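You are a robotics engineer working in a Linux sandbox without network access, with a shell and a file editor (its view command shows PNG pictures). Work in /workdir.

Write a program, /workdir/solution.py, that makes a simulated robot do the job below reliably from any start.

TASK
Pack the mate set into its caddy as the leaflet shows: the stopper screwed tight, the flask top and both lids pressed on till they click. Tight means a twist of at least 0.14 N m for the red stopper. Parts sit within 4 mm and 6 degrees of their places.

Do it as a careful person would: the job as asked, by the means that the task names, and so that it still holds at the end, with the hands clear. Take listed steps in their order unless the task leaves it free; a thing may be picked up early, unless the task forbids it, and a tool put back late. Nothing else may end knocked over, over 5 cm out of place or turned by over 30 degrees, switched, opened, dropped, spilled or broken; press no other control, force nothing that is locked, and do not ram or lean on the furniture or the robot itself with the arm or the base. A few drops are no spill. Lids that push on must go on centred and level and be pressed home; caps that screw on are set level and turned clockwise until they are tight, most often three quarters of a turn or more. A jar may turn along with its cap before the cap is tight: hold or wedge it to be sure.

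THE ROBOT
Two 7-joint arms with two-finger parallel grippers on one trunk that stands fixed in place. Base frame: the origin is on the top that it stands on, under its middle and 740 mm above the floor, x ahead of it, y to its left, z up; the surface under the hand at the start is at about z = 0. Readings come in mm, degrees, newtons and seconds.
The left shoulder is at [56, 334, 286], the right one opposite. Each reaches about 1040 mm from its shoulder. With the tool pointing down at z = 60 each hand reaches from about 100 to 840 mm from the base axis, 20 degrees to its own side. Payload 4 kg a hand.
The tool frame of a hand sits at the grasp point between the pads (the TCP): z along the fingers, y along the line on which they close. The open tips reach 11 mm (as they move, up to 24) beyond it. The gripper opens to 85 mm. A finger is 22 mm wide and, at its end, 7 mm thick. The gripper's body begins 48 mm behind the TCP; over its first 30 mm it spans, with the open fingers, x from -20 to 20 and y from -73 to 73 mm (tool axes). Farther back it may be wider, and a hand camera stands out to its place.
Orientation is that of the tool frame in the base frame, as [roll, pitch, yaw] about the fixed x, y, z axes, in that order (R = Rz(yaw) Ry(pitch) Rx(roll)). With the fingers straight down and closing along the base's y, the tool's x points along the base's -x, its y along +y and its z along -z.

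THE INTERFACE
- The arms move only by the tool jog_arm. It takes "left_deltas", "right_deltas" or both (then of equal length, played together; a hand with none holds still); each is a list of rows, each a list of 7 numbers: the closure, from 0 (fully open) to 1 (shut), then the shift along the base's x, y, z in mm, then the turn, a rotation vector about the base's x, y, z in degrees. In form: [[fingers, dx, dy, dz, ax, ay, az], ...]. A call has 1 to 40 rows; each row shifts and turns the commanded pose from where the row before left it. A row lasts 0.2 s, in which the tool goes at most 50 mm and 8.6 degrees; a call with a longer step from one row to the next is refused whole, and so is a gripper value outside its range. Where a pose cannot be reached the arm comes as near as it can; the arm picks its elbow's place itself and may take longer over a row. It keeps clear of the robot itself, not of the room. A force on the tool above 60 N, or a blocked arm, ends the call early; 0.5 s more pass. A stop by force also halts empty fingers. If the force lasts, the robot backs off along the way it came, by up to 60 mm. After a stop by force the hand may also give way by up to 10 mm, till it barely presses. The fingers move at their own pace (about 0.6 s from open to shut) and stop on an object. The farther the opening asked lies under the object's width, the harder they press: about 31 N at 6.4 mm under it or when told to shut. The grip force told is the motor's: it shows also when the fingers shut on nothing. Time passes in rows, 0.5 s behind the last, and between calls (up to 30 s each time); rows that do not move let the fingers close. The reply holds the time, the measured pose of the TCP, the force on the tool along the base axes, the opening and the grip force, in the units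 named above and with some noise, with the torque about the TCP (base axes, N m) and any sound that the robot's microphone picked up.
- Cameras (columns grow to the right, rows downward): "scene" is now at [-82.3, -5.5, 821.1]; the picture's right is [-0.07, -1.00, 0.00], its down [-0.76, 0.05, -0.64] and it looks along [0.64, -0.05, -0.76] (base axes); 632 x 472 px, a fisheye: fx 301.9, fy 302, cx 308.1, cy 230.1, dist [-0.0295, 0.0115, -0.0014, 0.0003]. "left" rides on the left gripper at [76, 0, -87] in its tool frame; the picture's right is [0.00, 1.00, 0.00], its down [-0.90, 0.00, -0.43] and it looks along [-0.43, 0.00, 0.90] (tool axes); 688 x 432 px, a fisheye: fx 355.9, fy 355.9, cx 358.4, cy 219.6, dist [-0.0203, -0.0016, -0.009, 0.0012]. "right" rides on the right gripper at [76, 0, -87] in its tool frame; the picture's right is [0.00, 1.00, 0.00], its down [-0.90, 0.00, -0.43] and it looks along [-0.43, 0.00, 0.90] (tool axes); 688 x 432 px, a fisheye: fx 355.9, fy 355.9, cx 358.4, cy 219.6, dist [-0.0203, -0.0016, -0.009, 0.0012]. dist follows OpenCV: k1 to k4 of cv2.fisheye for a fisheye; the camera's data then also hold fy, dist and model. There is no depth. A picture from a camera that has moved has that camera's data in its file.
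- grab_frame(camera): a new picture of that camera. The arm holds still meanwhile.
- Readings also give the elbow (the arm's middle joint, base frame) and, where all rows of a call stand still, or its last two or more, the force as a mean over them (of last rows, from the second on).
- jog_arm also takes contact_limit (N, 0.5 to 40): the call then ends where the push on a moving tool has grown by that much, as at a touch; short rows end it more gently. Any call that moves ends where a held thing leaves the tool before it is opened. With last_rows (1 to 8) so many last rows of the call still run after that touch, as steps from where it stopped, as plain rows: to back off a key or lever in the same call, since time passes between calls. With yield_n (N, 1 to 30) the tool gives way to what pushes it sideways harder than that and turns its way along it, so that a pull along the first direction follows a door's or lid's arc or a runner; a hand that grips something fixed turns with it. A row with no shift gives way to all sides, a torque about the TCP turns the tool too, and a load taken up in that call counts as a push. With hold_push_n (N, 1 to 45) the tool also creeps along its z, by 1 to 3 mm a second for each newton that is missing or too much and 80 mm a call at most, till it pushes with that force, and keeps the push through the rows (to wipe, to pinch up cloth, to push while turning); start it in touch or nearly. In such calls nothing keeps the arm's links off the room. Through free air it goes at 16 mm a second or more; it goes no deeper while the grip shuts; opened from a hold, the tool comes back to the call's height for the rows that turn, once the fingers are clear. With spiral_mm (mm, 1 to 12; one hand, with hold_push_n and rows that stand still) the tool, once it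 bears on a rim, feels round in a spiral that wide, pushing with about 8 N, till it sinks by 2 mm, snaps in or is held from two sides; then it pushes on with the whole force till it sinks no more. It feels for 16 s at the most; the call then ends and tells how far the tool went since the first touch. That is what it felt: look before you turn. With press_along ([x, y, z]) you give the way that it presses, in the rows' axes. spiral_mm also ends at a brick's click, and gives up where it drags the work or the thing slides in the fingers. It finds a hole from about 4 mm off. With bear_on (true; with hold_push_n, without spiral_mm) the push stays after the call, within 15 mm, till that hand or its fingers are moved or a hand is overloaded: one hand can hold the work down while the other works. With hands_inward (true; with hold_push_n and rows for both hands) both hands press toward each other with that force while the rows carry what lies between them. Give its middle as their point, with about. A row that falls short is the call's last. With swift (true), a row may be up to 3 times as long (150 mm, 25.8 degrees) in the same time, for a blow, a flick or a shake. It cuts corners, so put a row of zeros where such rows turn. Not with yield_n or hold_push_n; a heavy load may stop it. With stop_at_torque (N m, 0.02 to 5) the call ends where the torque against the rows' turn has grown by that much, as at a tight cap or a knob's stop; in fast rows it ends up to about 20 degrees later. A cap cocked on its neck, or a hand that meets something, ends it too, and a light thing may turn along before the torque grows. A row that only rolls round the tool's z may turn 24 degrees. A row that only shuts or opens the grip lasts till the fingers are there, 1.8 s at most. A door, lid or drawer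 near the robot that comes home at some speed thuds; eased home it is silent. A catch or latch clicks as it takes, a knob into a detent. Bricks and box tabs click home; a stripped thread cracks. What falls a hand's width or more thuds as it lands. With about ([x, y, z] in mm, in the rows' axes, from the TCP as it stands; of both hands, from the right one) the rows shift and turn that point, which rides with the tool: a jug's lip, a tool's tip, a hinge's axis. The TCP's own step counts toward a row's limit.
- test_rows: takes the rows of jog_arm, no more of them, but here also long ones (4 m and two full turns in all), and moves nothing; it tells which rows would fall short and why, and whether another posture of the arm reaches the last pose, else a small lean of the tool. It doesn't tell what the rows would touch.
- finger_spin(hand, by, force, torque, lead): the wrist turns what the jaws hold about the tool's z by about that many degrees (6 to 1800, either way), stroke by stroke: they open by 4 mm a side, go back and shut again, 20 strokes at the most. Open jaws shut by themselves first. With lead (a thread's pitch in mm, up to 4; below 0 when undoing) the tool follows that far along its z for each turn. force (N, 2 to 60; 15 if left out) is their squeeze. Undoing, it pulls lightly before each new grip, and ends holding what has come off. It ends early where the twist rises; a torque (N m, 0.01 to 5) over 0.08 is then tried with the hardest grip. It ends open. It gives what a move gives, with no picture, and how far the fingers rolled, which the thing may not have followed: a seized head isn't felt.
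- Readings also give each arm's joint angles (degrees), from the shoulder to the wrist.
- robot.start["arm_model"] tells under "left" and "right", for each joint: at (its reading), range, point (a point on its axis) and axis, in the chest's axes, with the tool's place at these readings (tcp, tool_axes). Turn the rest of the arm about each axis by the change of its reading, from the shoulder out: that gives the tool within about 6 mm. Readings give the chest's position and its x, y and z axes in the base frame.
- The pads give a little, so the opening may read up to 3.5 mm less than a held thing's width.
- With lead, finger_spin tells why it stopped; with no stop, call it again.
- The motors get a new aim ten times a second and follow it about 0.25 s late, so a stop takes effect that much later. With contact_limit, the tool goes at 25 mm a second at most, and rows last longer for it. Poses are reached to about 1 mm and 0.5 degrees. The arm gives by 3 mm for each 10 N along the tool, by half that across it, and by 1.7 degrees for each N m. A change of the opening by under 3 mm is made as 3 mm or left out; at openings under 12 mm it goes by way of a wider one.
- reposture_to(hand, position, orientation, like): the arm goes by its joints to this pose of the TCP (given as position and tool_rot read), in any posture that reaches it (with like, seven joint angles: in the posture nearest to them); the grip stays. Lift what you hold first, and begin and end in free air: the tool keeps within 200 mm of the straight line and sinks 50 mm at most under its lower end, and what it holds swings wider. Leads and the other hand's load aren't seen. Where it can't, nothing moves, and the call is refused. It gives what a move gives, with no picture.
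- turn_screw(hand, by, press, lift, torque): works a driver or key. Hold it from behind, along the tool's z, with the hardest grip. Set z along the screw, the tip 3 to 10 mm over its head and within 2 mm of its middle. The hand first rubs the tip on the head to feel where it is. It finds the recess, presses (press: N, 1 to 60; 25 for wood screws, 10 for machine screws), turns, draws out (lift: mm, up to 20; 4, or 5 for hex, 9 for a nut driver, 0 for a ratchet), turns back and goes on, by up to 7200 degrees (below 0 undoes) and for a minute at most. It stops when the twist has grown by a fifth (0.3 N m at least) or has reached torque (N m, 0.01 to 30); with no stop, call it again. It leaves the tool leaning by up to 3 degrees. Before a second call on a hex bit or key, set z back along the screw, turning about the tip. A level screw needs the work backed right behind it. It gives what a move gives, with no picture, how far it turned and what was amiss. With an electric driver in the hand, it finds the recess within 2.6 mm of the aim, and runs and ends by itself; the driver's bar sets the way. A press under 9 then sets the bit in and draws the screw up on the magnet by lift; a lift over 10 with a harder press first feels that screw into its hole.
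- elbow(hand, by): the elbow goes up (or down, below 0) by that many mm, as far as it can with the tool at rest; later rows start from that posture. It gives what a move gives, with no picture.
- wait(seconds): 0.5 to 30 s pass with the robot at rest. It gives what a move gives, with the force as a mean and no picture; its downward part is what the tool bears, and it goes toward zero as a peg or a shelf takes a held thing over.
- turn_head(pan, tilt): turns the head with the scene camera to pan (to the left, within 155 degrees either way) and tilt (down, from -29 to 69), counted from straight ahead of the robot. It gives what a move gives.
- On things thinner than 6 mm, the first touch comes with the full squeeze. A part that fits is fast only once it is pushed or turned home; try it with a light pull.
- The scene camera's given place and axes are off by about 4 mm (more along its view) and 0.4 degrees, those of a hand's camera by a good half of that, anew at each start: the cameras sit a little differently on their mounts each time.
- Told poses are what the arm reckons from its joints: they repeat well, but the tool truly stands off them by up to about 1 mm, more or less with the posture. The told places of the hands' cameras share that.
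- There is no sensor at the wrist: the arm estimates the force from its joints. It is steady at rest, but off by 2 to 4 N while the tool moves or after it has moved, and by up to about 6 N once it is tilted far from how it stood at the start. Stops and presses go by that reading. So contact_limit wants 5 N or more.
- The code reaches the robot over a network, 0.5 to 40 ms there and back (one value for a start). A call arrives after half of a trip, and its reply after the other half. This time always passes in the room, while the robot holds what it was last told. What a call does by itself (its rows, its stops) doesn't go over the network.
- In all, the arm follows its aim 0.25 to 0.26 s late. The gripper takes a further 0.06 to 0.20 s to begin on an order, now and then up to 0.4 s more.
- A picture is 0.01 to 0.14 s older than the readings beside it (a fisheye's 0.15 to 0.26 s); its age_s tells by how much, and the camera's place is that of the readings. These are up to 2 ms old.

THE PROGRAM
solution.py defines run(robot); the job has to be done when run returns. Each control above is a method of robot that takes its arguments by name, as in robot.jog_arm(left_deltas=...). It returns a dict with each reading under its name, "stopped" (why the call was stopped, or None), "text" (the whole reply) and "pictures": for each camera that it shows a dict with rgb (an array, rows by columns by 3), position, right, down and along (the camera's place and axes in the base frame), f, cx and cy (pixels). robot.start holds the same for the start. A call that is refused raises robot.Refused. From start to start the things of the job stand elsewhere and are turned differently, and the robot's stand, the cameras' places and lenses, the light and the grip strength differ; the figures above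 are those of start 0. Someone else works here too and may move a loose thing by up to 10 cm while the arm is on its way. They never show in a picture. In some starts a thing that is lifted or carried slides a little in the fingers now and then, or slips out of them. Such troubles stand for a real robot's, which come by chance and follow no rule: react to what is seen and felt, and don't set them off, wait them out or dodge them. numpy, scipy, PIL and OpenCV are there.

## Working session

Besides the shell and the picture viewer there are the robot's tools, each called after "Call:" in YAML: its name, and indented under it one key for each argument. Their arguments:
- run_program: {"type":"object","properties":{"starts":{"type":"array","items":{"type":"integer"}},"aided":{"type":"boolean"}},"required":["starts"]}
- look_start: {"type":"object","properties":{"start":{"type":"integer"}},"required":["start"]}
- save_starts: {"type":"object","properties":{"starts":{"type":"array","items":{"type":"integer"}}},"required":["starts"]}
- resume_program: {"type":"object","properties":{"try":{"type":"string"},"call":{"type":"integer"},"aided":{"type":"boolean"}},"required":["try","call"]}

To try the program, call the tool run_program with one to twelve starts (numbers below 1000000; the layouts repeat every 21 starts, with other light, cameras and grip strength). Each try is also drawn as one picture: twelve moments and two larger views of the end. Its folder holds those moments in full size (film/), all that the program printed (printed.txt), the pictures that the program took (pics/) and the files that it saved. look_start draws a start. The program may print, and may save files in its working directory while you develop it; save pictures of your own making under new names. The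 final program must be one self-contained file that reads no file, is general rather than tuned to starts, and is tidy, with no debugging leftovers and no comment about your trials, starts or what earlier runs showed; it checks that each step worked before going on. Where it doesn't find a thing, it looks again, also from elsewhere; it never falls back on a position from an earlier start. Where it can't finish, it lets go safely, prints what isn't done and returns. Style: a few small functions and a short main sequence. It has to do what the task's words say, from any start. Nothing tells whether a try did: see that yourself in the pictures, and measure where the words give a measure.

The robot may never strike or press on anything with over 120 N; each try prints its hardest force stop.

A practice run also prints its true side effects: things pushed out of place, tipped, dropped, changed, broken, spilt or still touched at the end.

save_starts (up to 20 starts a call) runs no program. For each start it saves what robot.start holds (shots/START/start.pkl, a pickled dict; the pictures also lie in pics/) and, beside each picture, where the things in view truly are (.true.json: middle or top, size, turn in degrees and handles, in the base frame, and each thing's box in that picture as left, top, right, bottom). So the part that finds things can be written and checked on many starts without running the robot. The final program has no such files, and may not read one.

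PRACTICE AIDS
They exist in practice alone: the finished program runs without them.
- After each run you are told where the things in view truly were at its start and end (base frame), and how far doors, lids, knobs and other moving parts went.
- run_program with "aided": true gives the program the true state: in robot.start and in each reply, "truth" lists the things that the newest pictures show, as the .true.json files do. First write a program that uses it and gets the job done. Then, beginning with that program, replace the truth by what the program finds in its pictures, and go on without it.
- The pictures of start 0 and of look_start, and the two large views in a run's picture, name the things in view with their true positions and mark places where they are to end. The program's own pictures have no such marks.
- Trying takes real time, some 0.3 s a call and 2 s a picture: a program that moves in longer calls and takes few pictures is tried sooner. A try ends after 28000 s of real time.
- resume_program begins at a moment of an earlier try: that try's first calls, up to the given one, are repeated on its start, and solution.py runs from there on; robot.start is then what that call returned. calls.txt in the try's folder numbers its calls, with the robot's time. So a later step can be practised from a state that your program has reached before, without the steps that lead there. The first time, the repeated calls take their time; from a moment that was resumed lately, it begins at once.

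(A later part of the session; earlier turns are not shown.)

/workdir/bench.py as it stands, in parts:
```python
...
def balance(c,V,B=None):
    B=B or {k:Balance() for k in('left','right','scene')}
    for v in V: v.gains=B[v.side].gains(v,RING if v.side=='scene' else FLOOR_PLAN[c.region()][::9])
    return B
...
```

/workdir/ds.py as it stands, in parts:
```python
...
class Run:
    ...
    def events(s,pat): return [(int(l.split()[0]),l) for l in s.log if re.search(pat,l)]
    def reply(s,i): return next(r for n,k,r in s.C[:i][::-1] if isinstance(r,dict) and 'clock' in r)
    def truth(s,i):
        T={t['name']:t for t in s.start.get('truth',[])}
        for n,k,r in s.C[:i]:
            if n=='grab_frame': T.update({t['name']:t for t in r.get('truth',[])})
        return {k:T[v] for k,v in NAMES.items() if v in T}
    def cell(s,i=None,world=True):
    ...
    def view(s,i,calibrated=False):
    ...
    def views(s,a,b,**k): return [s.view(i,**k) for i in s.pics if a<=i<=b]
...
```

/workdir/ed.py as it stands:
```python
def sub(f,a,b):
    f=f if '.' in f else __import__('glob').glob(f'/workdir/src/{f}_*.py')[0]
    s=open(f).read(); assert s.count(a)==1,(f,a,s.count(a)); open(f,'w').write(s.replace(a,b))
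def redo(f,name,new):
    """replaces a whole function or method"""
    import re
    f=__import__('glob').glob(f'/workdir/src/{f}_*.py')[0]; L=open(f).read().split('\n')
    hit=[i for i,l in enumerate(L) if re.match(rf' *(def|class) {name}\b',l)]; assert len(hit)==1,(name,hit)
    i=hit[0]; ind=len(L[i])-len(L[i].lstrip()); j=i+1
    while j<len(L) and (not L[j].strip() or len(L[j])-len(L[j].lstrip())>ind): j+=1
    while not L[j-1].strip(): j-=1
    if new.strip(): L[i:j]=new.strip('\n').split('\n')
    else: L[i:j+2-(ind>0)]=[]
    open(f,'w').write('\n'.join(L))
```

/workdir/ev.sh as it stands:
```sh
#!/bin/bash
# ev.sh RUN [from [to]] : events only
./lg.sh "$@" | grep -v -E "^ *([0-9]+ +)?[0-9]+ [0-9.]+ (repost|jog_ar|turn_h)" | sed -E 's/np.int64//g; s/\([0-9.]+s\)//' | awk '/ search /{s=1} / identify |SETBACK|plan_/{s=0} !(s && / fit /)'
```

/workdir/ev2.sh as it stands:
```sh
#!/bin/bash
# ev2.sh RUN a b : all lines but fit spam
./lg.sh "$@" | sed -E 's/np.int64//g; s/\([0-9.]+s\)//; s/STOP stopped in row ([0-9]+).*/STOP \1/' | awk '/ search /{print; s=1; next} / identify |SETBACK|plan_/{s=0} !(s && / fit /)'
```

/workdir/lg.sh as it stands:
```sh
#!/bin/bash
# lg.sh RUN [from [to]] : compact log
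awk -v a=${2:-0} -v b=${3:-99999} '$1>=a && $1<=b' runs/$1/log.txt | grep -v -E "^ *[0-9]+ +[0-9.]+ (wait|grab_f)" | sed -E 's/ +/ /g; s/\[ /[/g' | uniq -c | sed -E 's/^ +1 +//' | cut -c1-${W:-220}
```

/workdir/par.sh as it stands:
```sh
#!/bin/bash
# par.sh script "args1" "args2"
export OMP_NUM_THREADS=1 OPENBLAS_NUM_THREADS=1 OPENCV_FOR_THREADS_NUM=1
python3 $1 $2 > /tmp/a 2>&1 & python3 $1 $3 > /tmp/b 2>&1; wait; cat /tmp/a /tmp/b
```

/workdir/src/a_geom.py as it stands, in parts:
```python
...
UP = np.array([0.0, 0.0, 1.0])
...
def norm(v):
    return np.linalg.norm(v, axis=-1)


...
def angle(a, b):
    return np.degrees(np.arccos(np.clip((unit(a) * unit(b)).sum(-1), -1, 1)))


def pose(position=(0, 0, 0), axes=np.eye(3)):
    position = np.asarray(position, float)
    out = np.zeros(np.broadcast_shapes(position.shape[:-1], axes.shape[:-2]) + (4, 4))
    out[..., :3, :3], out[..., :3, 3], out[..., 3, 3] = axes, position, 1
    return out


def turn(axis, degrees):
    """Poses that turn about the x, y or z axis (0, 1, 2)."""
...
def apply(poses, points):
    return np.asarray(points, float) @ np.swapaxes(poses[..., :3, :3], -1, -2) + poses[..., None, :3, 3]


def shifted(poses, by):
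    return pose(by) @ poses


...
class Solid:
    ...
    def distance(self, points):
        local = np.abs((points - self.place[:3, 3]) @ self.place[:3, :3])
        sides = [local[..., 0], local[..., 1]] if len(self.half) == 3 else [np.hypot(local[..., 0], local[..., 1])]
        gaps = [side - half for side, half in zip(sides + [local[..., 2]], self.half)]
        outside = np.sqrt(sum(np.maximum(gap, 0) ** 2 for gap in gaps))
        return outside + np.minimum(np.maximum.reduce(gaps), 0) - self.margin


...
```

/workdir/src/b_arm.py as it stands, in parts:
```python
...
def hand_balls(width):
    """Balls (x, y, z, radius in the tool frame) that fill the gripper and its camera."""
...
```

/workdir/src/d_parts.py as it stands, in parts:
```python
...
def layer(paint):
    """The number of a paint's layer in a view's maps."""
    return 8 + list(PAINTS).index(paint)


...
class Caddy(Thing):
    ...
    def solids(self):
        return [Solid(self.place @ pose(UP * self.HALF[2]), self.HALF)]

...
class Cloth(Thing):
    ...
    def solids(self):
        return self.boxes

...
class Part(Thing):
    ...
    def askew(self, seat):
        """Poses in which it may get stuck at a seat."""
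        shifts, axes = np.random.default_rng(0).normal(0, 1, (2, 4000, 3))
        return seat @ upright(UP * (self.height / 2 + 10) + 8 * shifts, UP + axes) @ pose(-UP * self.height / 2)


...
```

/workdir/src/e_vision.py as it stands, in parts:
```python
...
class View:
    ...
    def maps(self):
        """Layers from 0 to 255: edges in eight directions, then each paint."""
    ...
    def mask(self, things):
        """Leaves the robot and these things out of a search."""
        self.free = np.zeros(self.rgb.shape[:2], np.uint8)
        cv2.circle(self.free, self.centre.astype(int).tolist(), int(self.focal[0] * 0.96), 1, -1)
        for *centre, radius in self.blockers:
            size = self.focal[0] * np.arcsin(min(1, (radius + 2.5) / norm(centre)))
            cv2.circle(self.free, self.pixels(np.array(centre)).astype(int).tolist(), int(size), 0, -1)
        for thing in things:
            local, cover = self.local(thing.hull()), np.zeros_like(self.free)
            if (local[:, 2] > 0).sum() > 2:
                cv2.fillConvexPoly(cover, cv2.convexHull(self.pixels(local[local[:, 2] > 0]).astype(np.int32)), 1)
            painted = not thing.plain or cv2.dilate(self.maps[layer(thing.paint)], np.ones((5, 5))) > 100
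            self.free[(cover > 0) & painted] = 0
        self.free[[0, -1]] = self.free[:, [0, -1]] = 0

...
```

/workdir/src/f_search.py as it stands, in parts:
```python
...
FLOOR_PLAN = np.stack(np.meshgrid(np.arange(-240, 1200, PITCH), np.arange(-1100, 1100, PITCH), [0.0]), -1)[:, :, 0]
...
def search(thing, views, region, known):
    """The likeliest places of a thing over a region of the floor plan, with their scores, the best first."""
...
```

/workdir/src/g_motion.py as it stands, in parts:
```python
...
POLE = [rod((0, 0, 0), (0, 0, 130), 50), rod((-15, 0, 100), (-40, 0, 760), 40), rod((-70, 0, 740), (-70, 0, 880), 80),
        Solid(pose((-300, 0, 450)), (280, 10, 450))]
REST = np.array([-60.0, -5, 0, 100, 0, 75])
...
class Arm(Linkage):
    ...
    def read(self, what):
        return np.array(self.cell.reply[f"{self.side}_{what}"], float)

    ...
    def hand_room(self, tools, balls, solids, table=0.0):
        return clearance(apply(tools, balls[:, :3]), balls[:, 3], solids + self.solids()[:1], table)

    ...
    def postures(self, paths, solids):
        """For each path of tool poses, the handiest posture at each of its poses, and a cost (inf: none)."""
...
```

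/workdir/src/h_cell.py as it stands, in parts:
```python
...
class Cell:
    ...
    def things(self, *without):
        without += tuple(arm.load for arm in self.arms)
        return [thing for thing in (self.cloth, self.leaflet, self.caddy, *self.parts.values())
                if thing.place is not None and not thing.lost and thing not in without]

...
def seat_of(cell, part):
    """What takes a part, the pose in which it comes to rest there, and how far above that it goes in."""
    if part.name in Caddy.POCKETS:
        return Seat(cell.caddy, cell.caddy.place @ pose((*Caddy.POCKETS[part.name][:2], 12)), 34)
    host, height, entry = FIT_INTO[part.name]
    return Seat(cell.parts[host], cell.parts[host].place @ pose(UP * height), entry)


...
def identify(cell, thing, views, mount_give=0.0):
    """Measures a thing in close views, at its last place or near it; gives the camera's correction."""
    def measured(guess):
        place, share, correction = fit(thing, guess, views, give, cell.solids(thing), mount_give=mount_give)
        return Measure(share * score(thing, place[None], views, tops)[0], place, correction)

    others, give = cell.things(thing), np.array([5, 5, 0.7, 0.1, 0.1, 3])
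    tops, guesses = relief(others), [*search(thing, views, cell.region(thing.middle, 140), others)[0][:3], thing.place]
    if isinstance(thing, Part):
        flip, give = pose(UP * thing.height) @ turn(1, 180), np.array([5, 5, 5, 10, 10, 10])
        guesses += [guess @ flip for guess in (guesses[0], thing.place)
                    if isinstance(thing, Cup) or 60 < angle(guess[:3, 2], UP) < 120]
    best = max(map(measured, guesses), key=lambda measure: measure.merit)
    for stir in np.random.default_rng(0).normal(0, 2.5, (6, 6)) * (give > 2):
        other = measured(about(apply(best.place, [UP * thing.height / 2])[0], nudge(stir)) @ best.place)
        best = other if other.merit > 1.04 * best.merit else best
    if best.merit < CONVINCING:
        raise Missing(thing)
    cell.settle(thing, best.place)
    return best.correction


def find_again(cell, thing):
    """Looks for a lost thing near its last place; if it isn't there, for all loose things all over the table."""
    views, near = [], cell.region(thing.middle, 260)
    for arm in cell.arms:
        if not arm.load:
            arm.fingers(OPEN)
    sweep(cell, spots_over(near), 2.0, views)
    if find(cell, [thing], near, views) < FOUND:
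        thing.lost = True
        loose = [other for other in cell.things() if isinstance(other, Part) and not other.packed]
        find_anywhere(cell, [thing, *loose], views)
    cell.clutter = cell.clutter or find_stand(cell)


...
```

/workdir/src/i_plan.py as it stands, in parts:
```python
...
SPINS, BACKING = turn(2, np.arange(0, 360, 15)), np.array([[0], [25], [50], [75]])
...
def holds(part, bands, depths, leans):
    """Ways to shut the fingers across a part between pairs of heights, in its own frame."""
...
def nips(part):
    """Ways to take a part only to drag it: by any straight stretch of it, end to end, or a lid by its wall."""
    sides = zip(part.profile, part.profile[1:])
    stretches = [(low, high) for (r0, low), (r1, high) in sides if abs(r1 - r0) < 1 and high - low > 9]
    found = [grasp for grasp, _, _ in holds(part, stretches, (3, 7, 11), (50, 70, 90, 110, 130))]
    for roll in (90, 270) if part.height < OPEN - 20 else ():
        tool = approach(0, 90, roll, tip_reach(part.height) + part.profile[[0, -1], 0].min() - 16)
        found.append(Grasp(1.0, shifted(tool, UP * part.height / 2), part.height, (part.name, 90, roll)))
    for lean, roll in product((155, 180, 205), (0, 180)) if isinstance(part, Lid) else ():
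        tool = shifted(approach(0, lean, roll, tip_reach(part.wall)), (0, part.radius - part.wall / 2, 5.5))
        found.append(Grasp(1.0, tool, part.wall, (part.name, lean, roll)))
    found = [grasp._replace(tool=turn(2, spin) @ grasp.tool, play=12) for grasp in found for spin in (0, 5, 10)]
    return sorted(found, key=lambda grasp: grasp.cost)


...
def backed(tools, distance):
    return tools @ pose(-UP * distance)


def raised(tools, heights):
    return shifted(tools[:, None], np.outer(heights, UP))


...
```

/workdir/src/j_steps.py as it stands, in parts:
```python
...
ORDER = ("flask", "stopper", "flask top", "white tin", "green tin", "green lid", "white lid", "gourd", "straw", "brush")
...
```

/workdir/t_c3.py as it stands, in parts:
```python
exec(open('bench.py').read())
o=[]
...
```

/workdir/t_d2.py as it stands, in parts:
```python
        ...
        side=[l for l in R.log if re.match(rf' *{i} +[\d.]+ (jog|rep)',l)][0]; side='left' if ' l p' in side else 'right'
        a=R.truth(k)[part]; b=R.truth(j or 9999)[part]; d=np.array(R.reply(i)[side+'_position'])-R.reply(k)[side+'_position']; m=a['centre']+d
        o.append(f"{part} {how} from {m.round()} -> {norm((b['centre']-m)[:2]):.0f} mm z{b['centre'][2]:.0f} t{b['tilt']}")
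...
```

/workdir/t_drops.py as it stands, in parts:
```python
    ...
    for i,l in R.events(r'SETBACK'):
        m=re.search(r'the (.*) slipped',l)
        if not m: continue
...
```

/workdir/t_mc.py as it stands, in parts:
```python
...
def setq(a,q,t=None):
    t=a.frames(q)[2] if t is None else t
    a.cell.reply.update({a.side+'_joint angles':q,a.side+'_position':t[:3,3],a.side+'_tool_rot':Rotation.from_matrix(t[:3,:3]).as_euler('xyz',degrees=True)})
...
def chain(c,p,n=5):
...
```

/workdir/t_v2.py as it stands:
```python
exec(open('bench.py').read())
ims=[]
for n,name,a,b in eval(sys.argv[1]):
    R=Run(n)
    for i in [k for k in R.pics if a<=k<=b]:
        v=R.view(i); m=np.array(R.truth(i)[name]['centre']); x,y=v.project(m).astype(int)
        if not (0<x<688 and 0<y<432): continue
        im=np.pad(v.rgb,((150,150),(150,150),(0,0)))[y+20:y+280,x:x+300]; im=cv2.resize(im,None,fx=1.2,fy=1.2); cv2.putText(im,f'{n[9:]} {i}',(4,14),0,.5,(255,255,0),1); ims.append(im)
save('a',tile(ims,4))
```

```bash
cd /workdir; cat > /tmp/e.py <<'E'
exec(open('ed.py').read())
sub('i','''(3, 7, 11), (50, 70, 90, 110, 130))]''','''(3, 7, 11), (50, 70, 90, 110, 130, 155, 180))]''')
E
python3 /tmp/e.py; cat > t_135.py <<'E'
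exec(open('t_mc.py').read().split("if __name__=='__main__':\n    good")[0])
R=Run('035_start135'); c=R.cell(158); c.reply=dict(c.reply)
for a in c.arms: setq(a,np.r_[REST,0])
p=c.parts['stopper']; p.place=pose((711.8,269.7,29.5))@turn(1,178); f=c.parts['flask']; f.place=seat_of(c,f).place; f.packed=True
for t in c.things(p)[1:]: print(t.name,t.middle,round(min(s.distance(p.middle) for s in t.solids())))
t0=time.time(); print(chain(c,p),time.time()-t0)
E
python3 t_135.py; KS="[1,2]" ./par.sh t_mc.py "0 30 2" "1 30 2"
```

```text
caddy [543. 200.  23.] 34
green lid [133.6 100.4  14.5] 576
white lid [309. 220.  22.] 383
flask top [755.4 301.4  33.6] 24
flask [642.1 243.6  94.5] 46
green tin [334. 140.  58.] 374
white tin [188. 279.  51.] 502
gourd [772. 203.  47.] 57
straw [270.  95.  92.] 470
brush [213.  98.  83.] 524
(False, []) 16.62419295310974
ok   0 flask top T90 at [960.  -1.] room 2 dcad 442 dcol 958 l130D100 l130D100 l105 42s
ok   2 stopper T90 at [287. 171.] room 14 dcad 73 dcol 277 l62 12s
ok   4 flask top T180 at [583. 150.] room 56 dcad 85 dcol 553 r125T90 l75 20s
ok   6 flask top T90 at [521. 144.] room 27 dcad 63 dcol 497 l75 3s
ok   8 stopper T90 at [ 539. -117.] room 23 dcad 353 dcol 525 l88 9s
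ok   10 flask top T90 at [ 573. -115.] room 30 dcad 68 dcol 556 r75 2s
ok   12 stopper T180 at [438.  48.] room 3 dcad 20 dcol 472 l180D100 r180D40 r145T90 l88 33s
ok   14 flask top T180 at [ 691. -330.] room 38 dcad 67 dcol 631 r145T90 l75 22s
ok   16 flask top T90 at [729. 230.] room 33 dcad 68 dcol 677 l88 3s
ok   18 stopper T90 at [653. 359.] room 65 dcad 78 dcol 594 l88 9s
ok   20 stopper T90 at [784. 311.] room 68 dcad 192 dcol 724 l105 10s
ok   22 stopper T90 at [508. -97.] room 6 dcad 25 dcol 505 r90D100 r88 17s
ok   24 stopper T90 at [ 585. -212.] room 52 dcad 72 dcol 538 r62 11s
ok   26 stopper T90 at [872. 379.] room 99 dcad 288 dcol 814 l62 2s
ok   28 flask top T90 at [398. -61.] room 99 dcad 158 dcol 431 l50 2s
15 of 15
ok   1 flask top T180 at [618. 362.] room 20 dcad 49 dcol 559 l125T90 r88 27s
ok   3 stopper T90 at [425.   8.] room 29 dcad 47 dcol 486 r105 13s
ok   5 flask top T180 at [409.   4.] room 73 dcad 104 dcol 478 r125T90 l75 25s
ok   7 flask top T180 at [ 445. -141.] room 21 dcad 136 dcol 429 r125T90 r75 27s
ok   9 flask top T90 at [564. 132.] room 43 dcad 73 dcol 542 r88 3s
ok   11 stopper T90 at [711. 301.] room 99 dcad 115 dcol 652 l62 2s
ok   13 flask top T180 at [673.  91.] room 62 dcad 141 dcol 658 r145T90 r62 24s
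ok   15 flask top T90 at [358.  28.] room 40 dcad 76 dcol 424 l37 3s
ok   17 flask top T90 at [395.  -1.] room 41 dcad 236 dcol 470 r62 3s
ok   19 stopper T90 at [406.  61.] room 42 dcad 107 dcol 438 r88 11s
ok   21 flask top T90 at [ 548. -377.] room 4 dcad 33 dcol 490 r37 2s
ok   23 flask top T90 at [260. -50.] room 29 dcad 242 dcol 344 l88 16s
ok   25 stopper T90 at [567. 388.] room 28 dcad 44 dcol 511 l62 2s
ok   27 flask top T90 at [ 530. -125.] room 5 dcad 31 dcol 512 r62 15s
FAIL 29 stopper T90 at [471. -14.] room 1 dcad 22 dcol 518 17s
14 of 15
```

```bash
cd /workdir; cat >> t_135.py <<'E'
solids=c.solids(p)+POLE
for lean in (130,145,155,165,180):
  best=[]
  for g,_,_ in holds(p,[(2,13.5),(13.6,29)],(3,7,11),(lean,)):
    for a in c.arms:
        tools=p.place@turn(2,np.arange(0,360,5))@g.tool
        o=a.hand_room(backed(tools[:,None],BACKING),hand_balls(g.width+12),solids,0).min(1); s=a.hand_room(raised(tools,(0,25,50)),hand_balls(g.width),solids,0).min(1); s2=a.hand_room(raised(tools,(0,12)),hand_balls(g.width),solids,0).min(1)
        paths=np.stack([backed(tools,75),tools,shifted(tools,UP*50)],1); e=a.postures(paths,solids)[1]; r=np.minimum(o,s)
        best.append((round(r.max(),1),round(np.minimum(o,s2).max(),1),round(np.where(np.isfinite(e),r,-99).max(),1),a.side,int(g.kind[2]),g.width))
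  print(lean,sorted(best)[-3:])
E
sed -i 's/^t0=time.time(); print(chain/#&/' t_135.py; python3 t_135.py | tail -5
```

```text
130 [(np.float64(-14.6), np.float64(-14.6), np.float64(-24.6), 'right', 180, np.float64(35.4)), (np.float64(-14.6), np.float64(-14.6), np.float64(-17.1), 'left', 0, np.float64(35.4)), (np.float64(-14.6), np.float64(-14.6), np.float64(-17.1), 'left', 180, np.float64(35.4))]
145 [(np.float64(-3.1), np.float64(-3.1), np.float64(-34.5), 'right', 180, np.float64(35.4)), (np.float64(-3.1), np.float64(-3.1), np.float64(-12.6), 'left', 0, np.float64(35.4)), (np.float64(-3.1), np.float64(-3.1), np.float64(-12.6), 'left', 180, np.float64(35.4))]
155 [(np.float64(1.0), np.float64(1.0), np.float64(-10.2), 'left', 0, np.float64(28.0)), (np.float64(1.9), np.float64(1.9), np.float64(-99.0), 'right', 0, np.float64(35.4)), (np.float64(1.9), np.float64(1.9), np.float64(-11.9), 'left', 0, np.float64(35.4))]
165 [(np.float64(3.1), np.float64(3.1), np.float64(3.1), 'left', 0, np.float64(35.4)), (np.float64(4.9), np.float64(4.9), np.float64(-99.0), 'right', 0, np.float64(28.0)), (np.float64(4.9), np.float64(4.9), np.float64(4.9), 'left', 0, np.float64(28.0))]
180 [(np.float64(-0.3), np.float64(-0.3), np.float64(-99.0), 'right', 180, np.float64(35.4)), (np.float64(-0.3), np.float64(-0.3), np.float64(-0.3), 'left', 0, np.float64(35.4)), (np.float64(-0.3), np.float64(-0.3), np.float64(-0.3), 'left', 180, np.float64(35.4))]
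```

```bash
cd /workdir; sed -i 's/(50, 70, 90, 110, 130, 155, 180))\]/(50, 70, 90, 110, 130, 150, 165, 180))]/' src/i_plan.py; grep -n "165, 180" src/i_plan.py | awk '{print length($0)}'; W=200 ./ev.sh 035_start130 | grep -A40 "DROPPING brush" | grep -v "search [^b]" | head -40
```

```text
115
621 1190.9 DROPPING brush way [513.8 96.7 288.3]
624 1195.5 SETBACK the brush slipped out of the fingers
632 1205.6 search brush v2 [0.41, 0.41, 0.4, 0.4] [646.4 -210.4 7.5] T89 err[8.4 -318.4 4.5] t94 
641 1225.2 search brush v4 [0.41, 0.41, 0.4, 0.4] [649.1 -204.8 3.9] T90 err[11.1 -312.8 0.9] t94 
671 1283.7 search brush v11 [0.46, 0.44, 0.42, 0.42] [317.2 -18.9 74.8] T2 err[-320.8 -126.9 71.8] t94 
682 1305.4 search brush v14 [0.43, 0.43, 0.43, 0.42] [650.3 534.6 4.6] T89 err[12.3 426.6 1.6] t94 
682 1305.4 plan_move brush left (75, 0) h125 cost 5.6 
692 1351.7 search brush v2 [0.35, 0.3, 0.3, 0.3] [650.3 534.6 4.6] T89 err[12.3 426.6 1.6] t94 
692 1351.7 SETBACK the brush isn't where it was
701 1368.0 search brush v2 [0.39, 0.39, 0.37, 0.36] [647.8 537.7 6.8] T90 err[9.8 429.7 3.8] t94 
705 1376.9 search brush v3 [0.4, 0.4, 0.39, 0.38] [645.1 351.3 77.8] T4 err[7.1 243.3 74.8] t94 
738 1441.1 search brush v11 [0.47, 0.44, 0.41, 0.41] [641.8 121.5 81.2] T4 err[3.8 13.5 78.2] t94 
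751 1468.3 search brush v14 [0.37, 0.37, 0.36, 0.36] [-46.4 626.8 11.1] T92 err[-684.4 518.8 8.1] t94 
751 1468.3 plan_move brush left (75, 0) h125 cost 5.6 
759 1509.1 search brush v2 [0.42, 0.38, 0.38, 0.33] [-134.2 519.8 83.6] T5 err[-772.2 411.8 80.6] t94 
759 1509.1 SETBACK the brush isn't where it was
768 1525.6 search brush v2 [0.39, 0.37, 0.37, 0.36] [-65.5 628.9 5.5] T90 err[-703.5 520.9 2.5] t94 
771 1530.2 search brush v3 [0.38, 0.38, 0.37, 0.37] [2.1 629.7 5.4] T88 err[-635.9 521.7 2.4] t94 
807 1600.9 search brush v11 [0.42, 0.4, 0.4, 0.39] [638.5 48.3 14.1] T90 err[0.5 -59.7 11.1] t94 
818 1626.1 search brush v13 [0.41, 0.41, 0.4, 0.4] [441.1 627. 4.9] T89 err[-196.9 519. 1.9] t94 
818 1626.1 plan_move brush left (37, 0) h141 cost 2.8 
825 1662.9 search brush v2 [0.32, 0.3, 0.29, 0.27] [448. 652.5 12.2] T93 err[-190. 544.5 9.2] t94 
825 1662.9 SETBACK the brush isn't where it was
825 1662.9 SKIPPED brush
```

```bash
cd /workdir; python3 t_v2.py "[('035_start130','brush',625,751)]"
```

```text
(no output)
```

View /workdir/v/a.png

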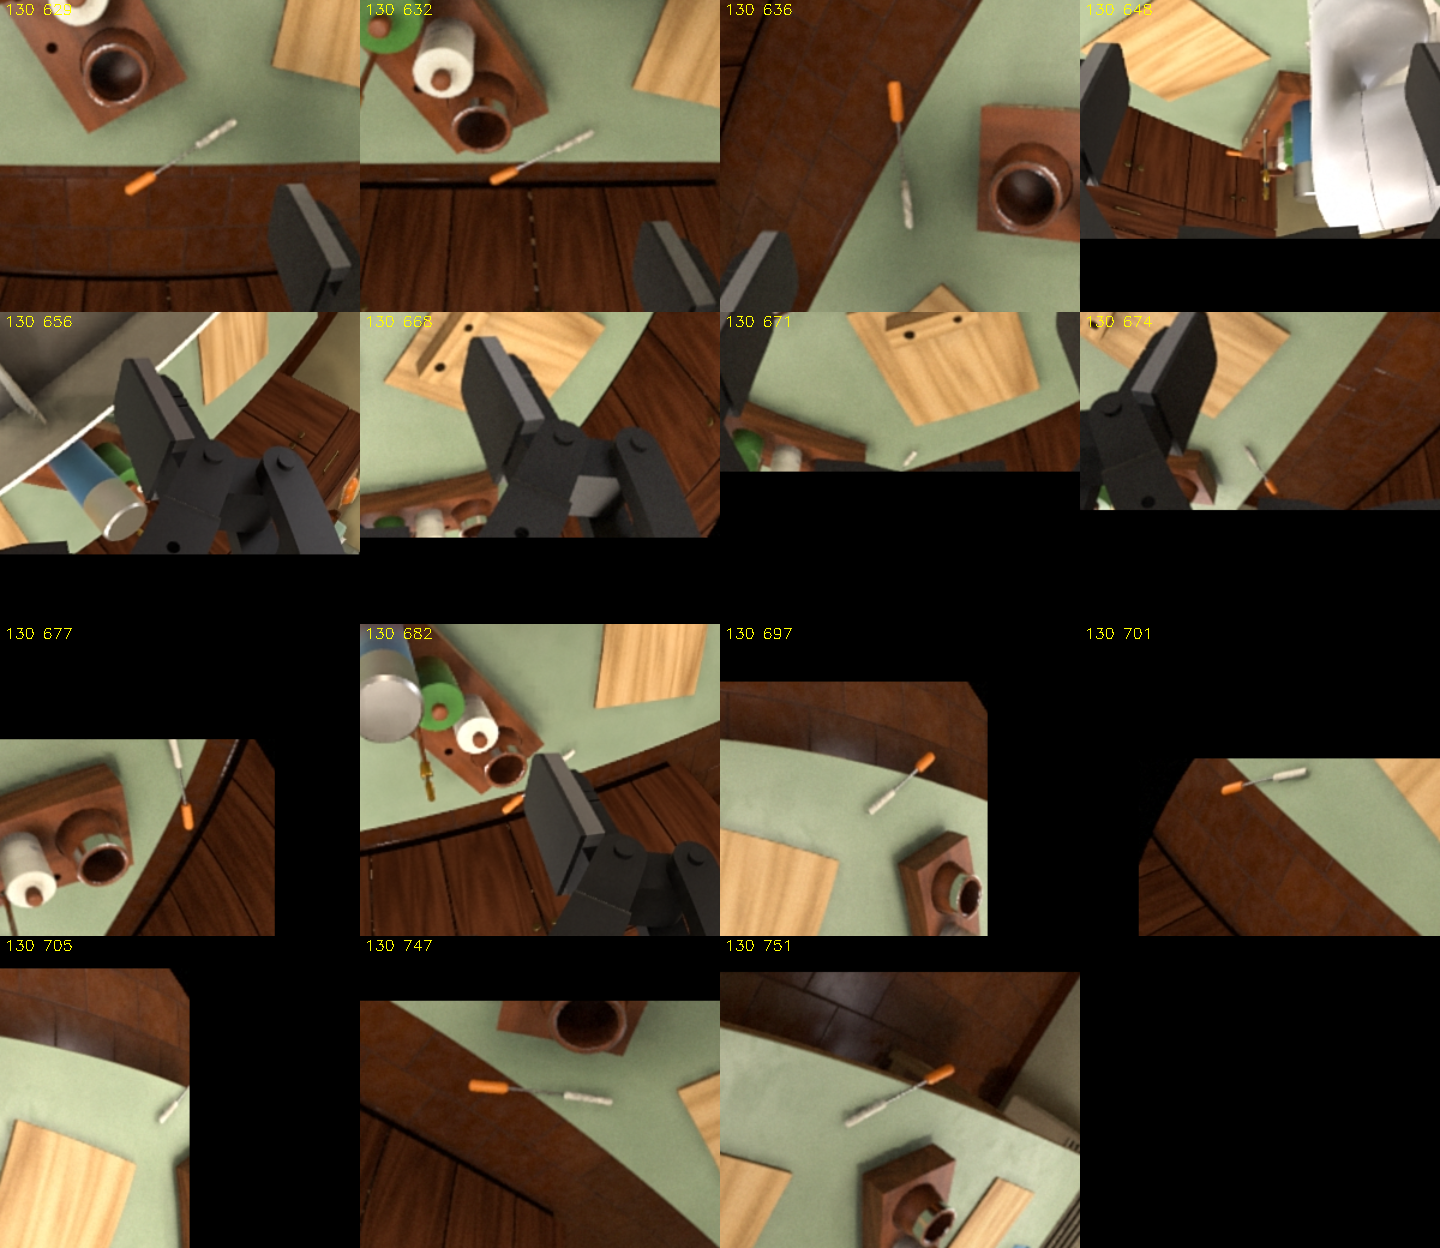

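```bash
cd /workdir; cat > /tmp/e.py <<'E'
exec(open('ed.py').read())
redo('h','region','''
    def region(self, brim=0):
        """The cells of the floor plan within the arms' reach that lie on the table, or so far beyond its edge."""
        reached = np.min([norm(FLOOR_PLAN - arm.shoulder) for arm in self.arms], 0) < 1100
        return (self.table.distance(FLOOR_PLAN) < brim) & reached

    def around(self, thing, reach):
        return self.region(60 * thing.thin) & (norm((FLOOR_PLAN - thing.middle)[..., :2]) < reach)
''')
sub('h','cell.region(thing.middle, 140)','cell.around(thing, 140)')
sub('h','cell.region(thing.middle, 260)','cell.around(thing, 260)')
sub('e','''            painted = not thing.plain or cv2.dilate(self.maps[layer(thing.paint)], np.ones((5, 5))) > 100
            self.free[(cover > 0) & painted] = 0
''','''            if thing.plain or thing.packed:
                cover &= cv2.dilate(self.maps[layer(thing.paint)], np.ones((5, 5))) > 100
            self.free[cover > 0] = 0
''')
sub('e','''        """Leaves the robot and these things out of a search."""''','''        """Leaves the robot and these things out of a search, but not what may lie on a plain or packed one."""''')
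E
python3 /tmp/e.py; grep -n "cell.region(" src/*.py t_*.py | grep -v "region()" | cut -c1-150; W=200 ./ev.sh 035_start129 | grep -A30 "DROPPING white lid" | grep -v "search [^w]" | head -14
cat > t_again.py <<'E'
# replays the first local search after each slip: t_again.py k n prefixes
exec(open('bench.py').read())
for n in [n for n in sorted(os.listdir('keep')) if n.startswith(tuple(sys.argv[3].split(',')))][int(sys.argv[1])::int(sys.argv[2])]:
    R=Run(n); B=None; out=[]
    for i,l in R.events('slipped out'):
        name=re.search(r'the (.*) slipped',l)[1]; ss=[j for j,l in R.events(rf'search {name} v') if j>i]
        if not ss: continue
        j=next((j for j,l in R.events('plan_move') if j>i),ss[0]); cs=[k for k in R.pics if i<k<=j][:5]
        T=R.truth(j)[name]
        if T['centre'][2]<-50: continue
        B=B or balance(R.cell(),R.views(0,R.surveyed)); c=R.cell(j); V=[R.view(k) for k in cs]; balance(c,V,B); th=c.parts[name]
        for k in ORDER:
            p=c.parts[k]; p.packed=p is not th and norm(p.middle-seat_of(c,p).place[:3,3]-UP*p.height/2)<15
        side=[l for l in R.log if re.match(rf' *{i} +[\d.]+ (jog|rep|wait)',l)][0]; side='left' if ' l p' in side else 'right'
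        th.place=pose(np.array(R.reply(i)[side+'_position'])-UP*th.height*.7); th.lost=True; th.hunches=th.askew(seat_of(c,th).place)
        pl,sc=search(th,V,c.around(th,260),c.things()); e=norm(apply(pl,[UP*th.height/2])[:,0]-T['centre'])
        out.append(f"{name}@{i} v{len(V)} t{T['tilt']} z{T['centre'][2]:.0f}: {sc[0]:.2f}/{sc[min(1,len(sc)-1)]:.2f} e{e[0]:.0f} T{angle(pl[0,:3,2],UP):.0f}"+(' !!' if e[0]>20 else ''))
    if out: print(n[:3],n[9:],' | '.join(out).replace(' 0.',' .').replace('/0.','/.'),flush=True)
E
./par.sh t_again.py "0 2 03" "1 2 03" | sort
```

```text
490 943.9 DROPPING white lid way [595. -166.6 297.8]
493 948.5 SETBACK the white lid slipped out of the fingers
502 963.0 search white lid v2 [0.39, 0.37, 0.37, 0.35] [570. -298.3 62.6] T16 err[-33. -114.3 -68.4] t16 
506 969.6 search white lid v3 [0.44, 0.41, 0.38, 0.37] [567.2 -186.6 53.8] T16 err[-35.8 -2.6 -77.2] t16 
533 1015.9 search white lid v10 [0.44, 0.4, 0.38, 0.38] [567.2 -186.6 53.8] T16 err[-35.8 -2.6 -77.2] t16 
533 1015.9 plan_move white lid right (0, 0) h44 cost 3.0 
544 1053.1 search white lid v2 [0.33, 0.33, 0.32, 0.3] [618.9 -180.7 140.9] T3 err[15.9 3.3 9.9] t16 
544 1053.1 SETBACK the white lid isn't where it was
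553 1070.3 search white lid v2 [0.42, 0.37, 0.37, 0.36] [562.6 -310.8 58.3] T14 err[-40.4 -126.8 -72.7] t16 
556 1074.6 search white lid v3 [0.45, 0.42, 0.41, 0.36] [568.1 -183.1 46.9] T13 err[-34.9 0.9 -84.1] t16 
580 1117.4 search white lid v9 [0.41, 0.41, 0.4, 0.4] [563.5 -309.1 66.9] T17 err[-39.5 -125.1 -64.1] t16 
580 1117.4 plan_move white lid right (12, 0) h42 cost 2.4 
589 1140.8 search white lid v2 [0.37, 0.36, 0.36, 0.32] [565.6 -304.7 66.8] T14 err[-37.4 -120.7 -64.2] t16 
589 1140.8 SETBACK the white lid isn't where it was
030 64 white tin@227 v3 t0 z51: .68/.41 e1 T0
030 65 stopper@131 v4 t93 z18: .73/.60 e6 T94 | white tin@285 v3 t90 z22: .66/.63 e4 T91
031 76 green lid@320 v3 t0 z22: .79/.64 e0 T3
031 90 flask@101 v3 t90 z29: .71/.58 e2 T91 | flask@141 v3 t90 z29: .67/.59 e2 T89 | green tin@359 v3 t114 z70: .57/.56 e4 T94
031 94 green lid@331 v3 t0 z22: .78/.61 e4 T0 | white lid@437 v3 t0 z14: .70/.60 e4 T7
033 100 green tin@273 v3 t90 z26: .64/.55 e1 T91 | green tin@453 v3 t90 z26: .64/.60 e3 T90 | green tin@639 v3 t90 z26: .69/.62 e3 T90
033 103 gourd@433 v5 t50 z59: .49/.41 e4 T53
033 99 flask@112 v3 t90 z29: .70/.59 e1 T91
034 112 flask@110 v3 t0 z83: .59/.35 e2 T2 | green tin@322 v3 t12 z79: .55/.39 e5 T8 | green lid@453 v4 t125 z21: .56/.42 e6 T145
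034 113 flask@101 v3 t0 z83: .51/.31 e7 T1 | green tin@308 v3 t61 z45: .59/.55 e5 T75 | green tin@347 v3 t0 z62: .52/.50 e4 T5 | green lid@400 v3 t145 z15: .57/.51 e7 T141
034 114 green tin@368 v3 t121 z68: .59/.54 e9 T60
034 115 flask@130 v3 t90 z29: .70/.63 e2 T89 | green tin@344 v3 t0 z62: .53/.48 e6 T7
034 116 flask@109 v3 t0 z83: .56/.36 e1 T1 | green tin@361 v3 t0 z62: .55/.48 e3 T4 | green lid@411 v3 t145 z15: .62/.44 e1 T144
034 117 green tin@379 v3 t66 z70: .73/.61 e3 T67
034 118 flask@95 v3 t85 z36: .70/.59 e1 T89 | green tin@309 v3 t0 z62: .54/.45 e8 T8 | green lid@359 v3 t145 z15: .62/.48 e3 T142
034 119 flask@100 v3 t0 z91: .54/.35 e4 T3 | green tin@309 v3 t20 z82: .65/.53 e3 T20 | green lid@421 v3 t145 z15: .60/.46 e2 T146
034 120 flask@108 v3 t90 z29: .67/.58 e4 T93 | green tin@359 v3 t0 z62: .49/.46 e1 T2 | green lid@412 v3 t145 z15: .61/.48 e2 T145
034 121 flask@96 v3 t0 z83: .53/.32 e6 T1 | green tin@303 v3 t0 z62: .48/.45 e2 T1 | green lid@355 v3 t145 z15: .48/.42 e3 T147
034 122 flask@105 v4 t90 z29: .65/.62 e2 T92 | green tin@326 v3 t0 z62: .55/.46 e7 T7 | green lid@377 v3 t144 z15: .55/.43 e1 T144
034 123 flask@120 v3 t110 z47: .65/.58 e5 T104 | green tin@335 v3 t0 z62: .52/.49 e9 T10 | green lid@389 v3 t145 z15: .64/.47 e2 T144
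035 126 flask@110 v3 t90 z29: .70/.54 e2 T93 | green tin@396 v3 t0 z62: .49/.38 e15 T2 | gourd@539 v3 t98 z40: .66/.55 e1 T100
035 127 stopper@164 v3 t93 z18: .71/.60 e2 T99 | white tin@317 v3 t129 z41: .50/.42 e25 T2 !! | brush@630 v3 t94 z11: .57/.44 e2 T93
035 128 stopper@126 v4 t93 z18: .71/.59 e2 T94 | gourd@472 v3 t0 z51: .55/.46 e4 T3 | brush@554 v4 t89 z6: .58/.40 e2 T90
035 129 white lid@493 v5 t16 z131: .73/.54 e3 T14 | straw@694 v4 t90 z6: .51/.46 e5 T92
035 130 green lid@301 v3 t130 z20: .47/.36 e6 T127 | white lid@438 v5 t0 z14: .55/.48 e9 T6 | brush@624 v5 t94 z3: .42/.40 e12 T95
035 131 stopper@151 v3 t71 z18: .62/.48 e1 T76 | flask top@251 v3 t180 z27: .71/.67 e8 T5
035 132 white tin@417 v3 t86 z67: .72/.71 e1 T89 | green lid@566 v3 t0 z14: .79/.49 e4 T4 | brush@771 v5 t89 z14: .55/.46 e3 T90
035 133 green tin@266 v3 t27 z81: .55/.53 e10 T27 | straw@470 v5 t90 z52: .42/.41 e8 T81 | brush@676 v4 t5 z87: .63/.43 e1 T5
035 134 flask@108 v3 t0 z83: .58/.34 e4 T2 | stopper@178 v5 t0 z73: .51/.39 e218 T157 !! | white tin@396 v3 t90 z22: .70/.66 e92 T92 !! | white lid@558 v3 t0 z22: .61/.46 e45 T140 !! | brush@727 v5 t3 z83: .56/.42 e356 T22 !!
035 135 stopper@136 v3 t180 z15: .66/.55 e2 T178
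035 136 flask top@229 v3 t180 z35: .69/.67 e5 T178
035 137 flask@112 v3 t0 z83: .56/.34 e8 T5 | white lid@429 v3 t139 z15: .55/.37 e8 T150 | gourd@602 v3 t0 z51: .45/.42 e19 T24
```

```bash
cd /workdir; W=170 ./ev.sh 035_start134 380 | grep -E "SETBACK|DROP|plan_move|identify|seen_at|SKIP" | head -60; tail -3 runs/035_start134/printed.txt
```

```text
385 764.4 identify white tin [490.9 775.8 22.3] T89 err[-0.1 0.8 0.3] t90 share 0.82 like 0.66 
385 764.4 plan_move white tin left (62, 180) h69 cost 3.8 
396 788.7 SETBACK the white tin slipped out of the fingers
411 817.1 plan_move white tin left (50, 180) h73 cost 2.9 
421 839.3 identify white tin [552.3 707.6 30.4] T90 err[61.3 -67.4 8.4] t90 share 0.81 like 0.71 
421 839.3 plan_move white tin left (50, 180) h73 cost 2.9 
447 884.7 seen_at_seat white tin False False [521. 243.8 56.2] T0 err[30. -531.2 34.2] t90 like 0.34 off [0.7 0.2 1.4] 
447 884.7 SETBACK the white tin doesn't seem to sit right
447 884.7 plan_move white tin left (0, 0) h69 cost 1.0 
456 900.6 seen_at_seat white tin True True [521. 244.1 56.7] T0 err[30. -530.9 34.7] t90 like 0.61 off [0.3 0.1 1.8] 
456 900.6 plan_move green tin left (25, 180) h70 cost 1.2 
464 915.4 identify green tin [454.7 530.8 58.9] T0 err[-0.3 -0.2 0.9] t0 share 0.88 like 0.44 
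464 915.4 plan_move green tin left (12, 180) h83 cost 1.0 
491 962.7 seen_at_seat green tin True True [586.3 245.5 62. ] T2 err[131.3 -285.5 4. ] t0 like 0.41 off [2.8 -1.6 0.2] 
491 962.7 plan_move green lid left (25, 180) h43 cost 3.7 
499 978.2 identify green lid [660.9 723.2 14.2] T1 err[-0.1 0.2 0.2] t0 share 0.77 like 0.71 
499 978.2 plan_move green lid left (12, 0) h42 cost 2.4 
523 1012.2 seen_at_seat green lid True True [587.1 243.9 116.5] T0 err[-73.9 -479.1 102.5] t0 like 0.63 off [-0.3 0.7 -0.9] 
533 1028.9 plan_move white lid left (0, 0) h42 cost 2.0 
542 1043.9 identify white lid [601.7 529.9 21.9] T0 err[-0.3 -0.1 -0.1] t0 share 0.78 like 0.71 
542 1043.9 plan_move white lid left (0, 0) h42 cost 2.0 
555 1062.8 DROPPING white lid seat [520.9 244.3 161.4]
558 1067.3 SETBACK the white lid slipped out of the fingers
572 1093.5 plan_move white lid left (105, 180) h8 cost 4.1 SPARE [353. 67. 19.] T55 
580 1121.9 identify white lid [577.8 492.6 15. ] T138 err[-24.2 -37.4 -7. ] t0 share 0.95 like 0.57 
580 1121.9 plan_move white lid left (105, 180) h6 cost 5.1 SPARE [353. 67. 19.] T55 
600 1161.7 plan_move white lid left (12, 0) h42 cost 2.6 
608 1178.4 identify white lid [343.9 46.9 13.8] T1 err[-258.1 -483.1 -8.2] t0 share 0.81 like 0.73 
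608 1178.4 plan_move white lid left (12, 180) h42 cost 2.4 
632 1211.2 seen_at_seat white lid True True [521.3 243.7 101.7] T1 err[-80.7 -286.3 79.7] t0 like 0.59 off [-0.3 0.3 -2.3] 
641 1226.3 plan_move gourd left (0, 0) h83 cost 2.5 
649 1239.8 identify gourd [455.9 73.5 47.1] T1 err[-0.1 0.5 0.1] t0 share 0.80 like 0.57 
649 1239.8 plan_move gourd left (0, 0) h83 cost 2.5 
673 1273.8 seen_at_seat gourd True True [449.8 256.2 51.4] T1 err[-6.2 183.2 4.4] t0 like 0.40 off [0.5 -0.9 -0.2] 
673 1273.8 plan_move straw left (0, 0) h134 cost 0.8 
681 1287.5 identify straw [429.2 581.6 92.7] T0 err[0.2 -0.4 0.7] t0 share 0.73 like 0.61 
681 1287.5 plan_move straw left (0, 0) h134 cost 0.8 
704 1321.1 seen_at_seat straw True True [555.6 296.7 96.3] T1 err[126.6 -285.3 4.3] t0 like 0.53 off [0.2 0.3 0.3] 
704 1321.1 plan_move brush left (0, 0) h134 cost 0.5 
712 1334.3 identify brush [430.9 639.1 83.6] T3 err[-0.1 0.1 0.6] t3 share 0.88 like 0.66 
712 1334.3 plan_move brush left (0, 0) h134 cost 0.5 
724 1353.3 DROPPING brush seat [495.6 299.2 218.8]
727 1357.8 SETBACK the brush slipped out of the fingers
746 1387.2 plan_move brush left (25, 0) h144 cost 1.5 
756 1406.4 seen_at_seat brush False False [522.4 295.1 103.7] T21 err[91.4 -343.9 20.7] t3 like 0.50 off [-0.1 -0.8 21.8] 
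756 1406.4 identify brush [520.7 295.4 107.8] T22 err[89.7 -343.6 24.8] t3 share 0.86 like 0.52 
756 1406.4 plan_move brush left (25, 0) h141 cost 1.5 
782 1451.4 seen_at_seat brush True True [496.8 296.9 87.1] T1 err[65.8 -342.1 4.1] t3 like 0.41 off [-0.2 2.4 0.2] 
Setback: the brush slipped out of the fingers
The mate set is packed.
clock 1457 real 2437 cpu 241 calls 784 pics 158 MB 252
```

```bash
cd /workdir; W=190 ./ev2.sh 035_start127 690 800 | grep -v "repost" | head -70
```

```text
690 1397.5 jog_ar put>insert>lower>feel r p[533.9 -268.4 161.5] F[2.3 2.8 -1.7] w11.6 STOP 3
690 1397.5 SETBACK the brush doesn't go in
691 1399.2 jog_ar recover>slide r p[533.6 -269.2 211.7] F[2.2 3.2 -3.5] w11.6
693 1402.0 jog_ar insert>line_up>line_up>slide r p[534.4 -275. 198.7] F[2.3 1.7 -1.5] w11.6
695 1403.0 measure_grip brush share 0.78 grip [117.5 0.6 27.6] was [117.3 0.6 31.6] tilted 1.4 [545.3 -258.3 154.6] T1 err[4.3 7.7 -3.4] t9 
696 1404.8 jog_ar insert>line_up>line_up>slide r p[536. -274.3 171.4] F[0.1 3.7 -2.5] w11.6
698 1405.8 measure_grip brush share 0.75 grip [117.3 0.6 30.9] was [117.3 0.6 31.6] tilted 0.2 [548.7 -255.5 127.7] T1 err[4.7 8.5 -3.3] t8 
699 1407.5 jog_ar insert>line_up>line_up>slide r p[535.3 -274.5 166.8] F[0.7 3.6 -0.2] w11.6
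700 1410.8 jog_ar put>insert>lower>feel r p[534.9 -275. 113.1] F[0.7 0.5 1.8] w11.6
701 1412.2 jog_ar put>insert>let_go>fingers r p[535.4 -274.7 112.8] F[1.8 2.2 -1.8] w23.6
702 1413.9 jog_ar put>insert>let_go>slide r p[492.1 -336.2 118.8] F[1.3 4.3 -1.5] w23.6
704 1414.9 fit caddy v1 share 0.91 [537.2 -187.8 22.3] T0 err[-0.8 0.2 -0.7] t0 
704 1414.9 seen_at_seat brush False False [547. -256.9 68.8] T0 err[27. 33.1 33.8] t65 like 0.20 off [1.6 1.2 -17.5] 
704 1414.9 SETBACK the brush doesn't seem to sit right
704 1414.9 plan_move brush left (25, 0) h151 cost 1.5 
707 1423.8 jog_ar move>inspect>look_round>fingers l p[226.2 615.4 372.3] F[0.3 1.1 1.7] w85.2
714 1435.5 fit caddy v2 share 0.88 [536.6 -188.3 22.5] T0 err[-1.4 -0.3 -0.5] t0 
714 1435.5 seen_at_seat brush False False [547. -256.9 68.8] T0 err[27. 33.1 33.8] t65 like 0.25 off [0.9 0.9 -17.7] 
714 1435.5 search brush v2 [0.37, 0.36, 0.36, 0.34] [517. -294.3 42.9] T84 err[-3. -4.3 7.9] t65 
714 1435.5 identify brush [518.1 -291.6 35.6] T65 err[-1.9 -1.6 0.6] t65 share 0.71 like 0.47 
715 1439.7 jog_ar move>inspect>look_round>fingers l p[463.8 -257.1 187.5] F[0.4 0.5 0.1] w85.2
721 1447.8 search brush v2 [0.49, 0.39, 0.34, 0.33] [518.1 -291.6 35.6] T65 err[-1.9 -1.6 0.6] t65 
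721 1447.8 identify brush [518.3 -291.7 35.4] T66 err[-1.7 -1.7 0.4] t65 share 0.71 like 0.50 
721 1447.8 plan_move brush right (75, 0) h133 cost 4.4 
724 1465.4 jog_ar move>inspect>look_round>fingers r p[226.3 -615.3 372.9] F[1.7 1.1 -0.5] w85.2
730 1474.8 search brush v2 [0.46, 0.41, 0.4, 0.34] [520.5 -291.8 33.9] T66 err[0.5 -1.8 -1.1] t65 
730 1474.8 identify brush [522.6 -284.9 32.6] T69 err[2.6 5.1 -2.4] t65 share 0.67 like 0.42 
730 1474.8 plan_move brush right (70, 0) h69 cost 0.6 DRAW 
731 1486.8 jog_ar move>drag>reach_for>fingers r p[518.1 -341. 171.2] F[0.2 2. -0.1] w14.8
735 1495.7 fit brush v3 share 0.59 [523.4 -285.5 35.8] T65 err[3.4 4.5 0.8] t65 
736 1497.1 jog_ar move>drag>reach_for>slide r p[522. -302.4 94.4] F[1.3 -1. 0. ] w14.8
737 1499.8 jog_ar move>drag>reach_for>slide r p[519.9 -295.1 45.8] F[-0.2 -1.2 0.1] w14.8
738 1501.1 jog_ar move>drag>reach_for>fingers r p[519.9 -295.1 45.9] F[-0.6 -1.1 0.2] w2.8
739 1502.4 jog_ar pack>move>drag>slide r p[519.7 -295.7 57.5] F[-0.9 0.6 -1.5] w2.8
740 1507.2 jog_ar pack>move>drag>slide r p[470. -382.3 57.3] F[-0.3 0.3 -0.1] w2.8
741 1508.5 jog_ar pack>move>drag>feel r p[470.2 -382.8 52.7] F[-0.4 0.4 -1.4] w2.8 STOP 4
742 1509.8 jog_ar move>drag>let_go>fingers r p[470.1 -382.8 52.7] F[-0.6 0.5 -1.3] w14.8
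743 1511.8 jog_ar move>drag>let_go>slide r p[475.2 -393.4 127.1] F[1. 0.4 -1. ] w14.8
743 1511.8 plan_move brush right (50, 0) h137 cost 2.5 
744 1515.8 jog_ar move>inspect>look_round>fingers r p[475.2 -393.4 126.9] F[0.8 0.2 -1.2] w85.2
751 1524.6 search brush v2 [0.55, 0.37, 0.34, 0.32] [470.5 -375.8 10.8] T92 err[0.5 -0.8 0.8] t93 
751 1524.6 identify brush [470.2 -375.1 8.6] T92 err[0.2 -0.1 -1.4] t93 share 0.75 like 0.55 
751 1524.6 plan_move brush right (75, 180) h125 cost 6.8 
752 1533.8 jog_ar move>pick>reach_for>fingers r p[473.7 -422.8 179. ] F[0.6 -0.3 -1.1] w30.0
756 1543.1 fit brush v3 share 0.65 [470. -374.7 8.1] T92 err[-0. 0.3 -1.9] t93 
757 1544.5 jog_ar move>pick>reach_for>slide r p[512.6 -323.8 76.2] F[-0.8 -0.3 0.3] w30.0
758 1547.1 jog_ar move>pick>reach_for>slide r p[498.9 -332.6 29.6] F[-1. -1.3 -1.7] w29.6
759 1548.7 jog_ar move>pick>reach_for>fingers r p[498.9 -332.6 29.5] F[-0.9 -1.4 -2.2] w12.0
760 1550.4 jog_ar pack>move>pick>slide r p[499.5 -332.3 79.3] F[0.2 -0.3 -1.4] w12.0
762 1551.4 measure_grip brush share 0.81 grip [114. 0.9 56.3] was [114.6 0. 55.4] tilted 0.3 [470.1 -373.9 57.1] T92 err[-0.9 0.1 -2.9] t93 
766 1561.1 jog_ar insert>line_up>line_up>slide r p[538.3 -280.1 205.8] F[1.6 1.8 -2. ] w12.0
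768 1562.1 measure_grip brush share 0.71 grip [112.8 1.1 59.3] was [114. 0.9 56.3] tilted 1.2 [546.6 -255.7 156.2] T1 err[1.6 4.3 0.2] t1 
769 1564.0 jog_ar insert>line_up>line_up>slide r p[538. -281. 177.9] F[1.9 2.5 -1.9] w12.0
771 1565.0 measure_grip brush share 0.70 grip [113.2 1. 58.6] was [114. 0.9 56.3] tilted 0.9 [545.2 -257.9 127.7] T1 err[1.2 4.1 -0.3] t2 
771 1565.0 fit caddy v1 share 1.00 [537.9 -186.8 22.2] T0 err[-0.1 1.2 -0.8] t0 
772 1566.8 jog_ar insert>line_up>line_up>slide r p[538.8 -278.9 173.3] F[1.1 1.4 -2.9] w12.0
773 1567.9 jog_ar put>insert>lower>feel r p[539. -278.7 171.1] F[1.6 1.7 -1.2] w12.0 STOP 3
775 1569.0 measure_grip brush share 0.74 grip [113.3 1. 58.6] was [113.2 1. 58.6] tilted 0.0 [546.7 -255.3 121. ] T0 err[1.7 4.7 0. ] t2 
776 1586.8 jog_ar move>put>insert>lower r p[543.5 -281.6 169. ] F[0.7 2.7 6.6] w12.0
776 1586.8 TEXT clock: 1586.8
777 1587.9 jog_ar put>insert>lower>feel r p[543.8 -283.2 169.1] F[1.6 2.4 -0.5] w12.0 STOP 3
777 1587.9 SETBACK the brush doesn't go in
778 1589.7 jog_ar recover>slide r p[544.4 -284.2 218.7] F[3.2 2.5 -1.4] w12.0
780 1592.2 jog_ar insert>line_up>line_up>slide r p[539.2 -279.2 205.3] F[1.3 3.4 -2.2] w12.0
782 1593.2 measure_grip brush share 0.74 grip [112.7 1. 59.1] was [113.3 1. 58.6] tilted 0.4 [546.7 -255.5 155.6] T0 err[1.7 4.5 -1.4] t3 
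783 1595.0 jog_ar insert>line_up>line_up>slide r p[538.6 -279.3 178.7] F[-0.6 1.5 -2.9] w12.0
785 1596.0 measure_grip brush share 0.83 grip [113.4 0.9 57.6] was [113.3 1. 58.6] tilted 0.2 [546.3 -256.9 128.8] T1 err[1.3 4.1 -2.2] t3 
785 1596.0 fit caddy v1 share 0.99 [538. -186.8 22.3] T0 err[-0. 1.2 -0.7] t0 
786 1597.7 jog_ar insert>line_up>line_up>slide r p[538.9 -278.4 172.1] F[2.2 2.1 -1.4] w12.0
787 1599.0 jog_ar put>insert>lower>feel r p[538.6 -277.6 168.7] F[1.2 3.4 -0.5] w12.0 STOP 4
```

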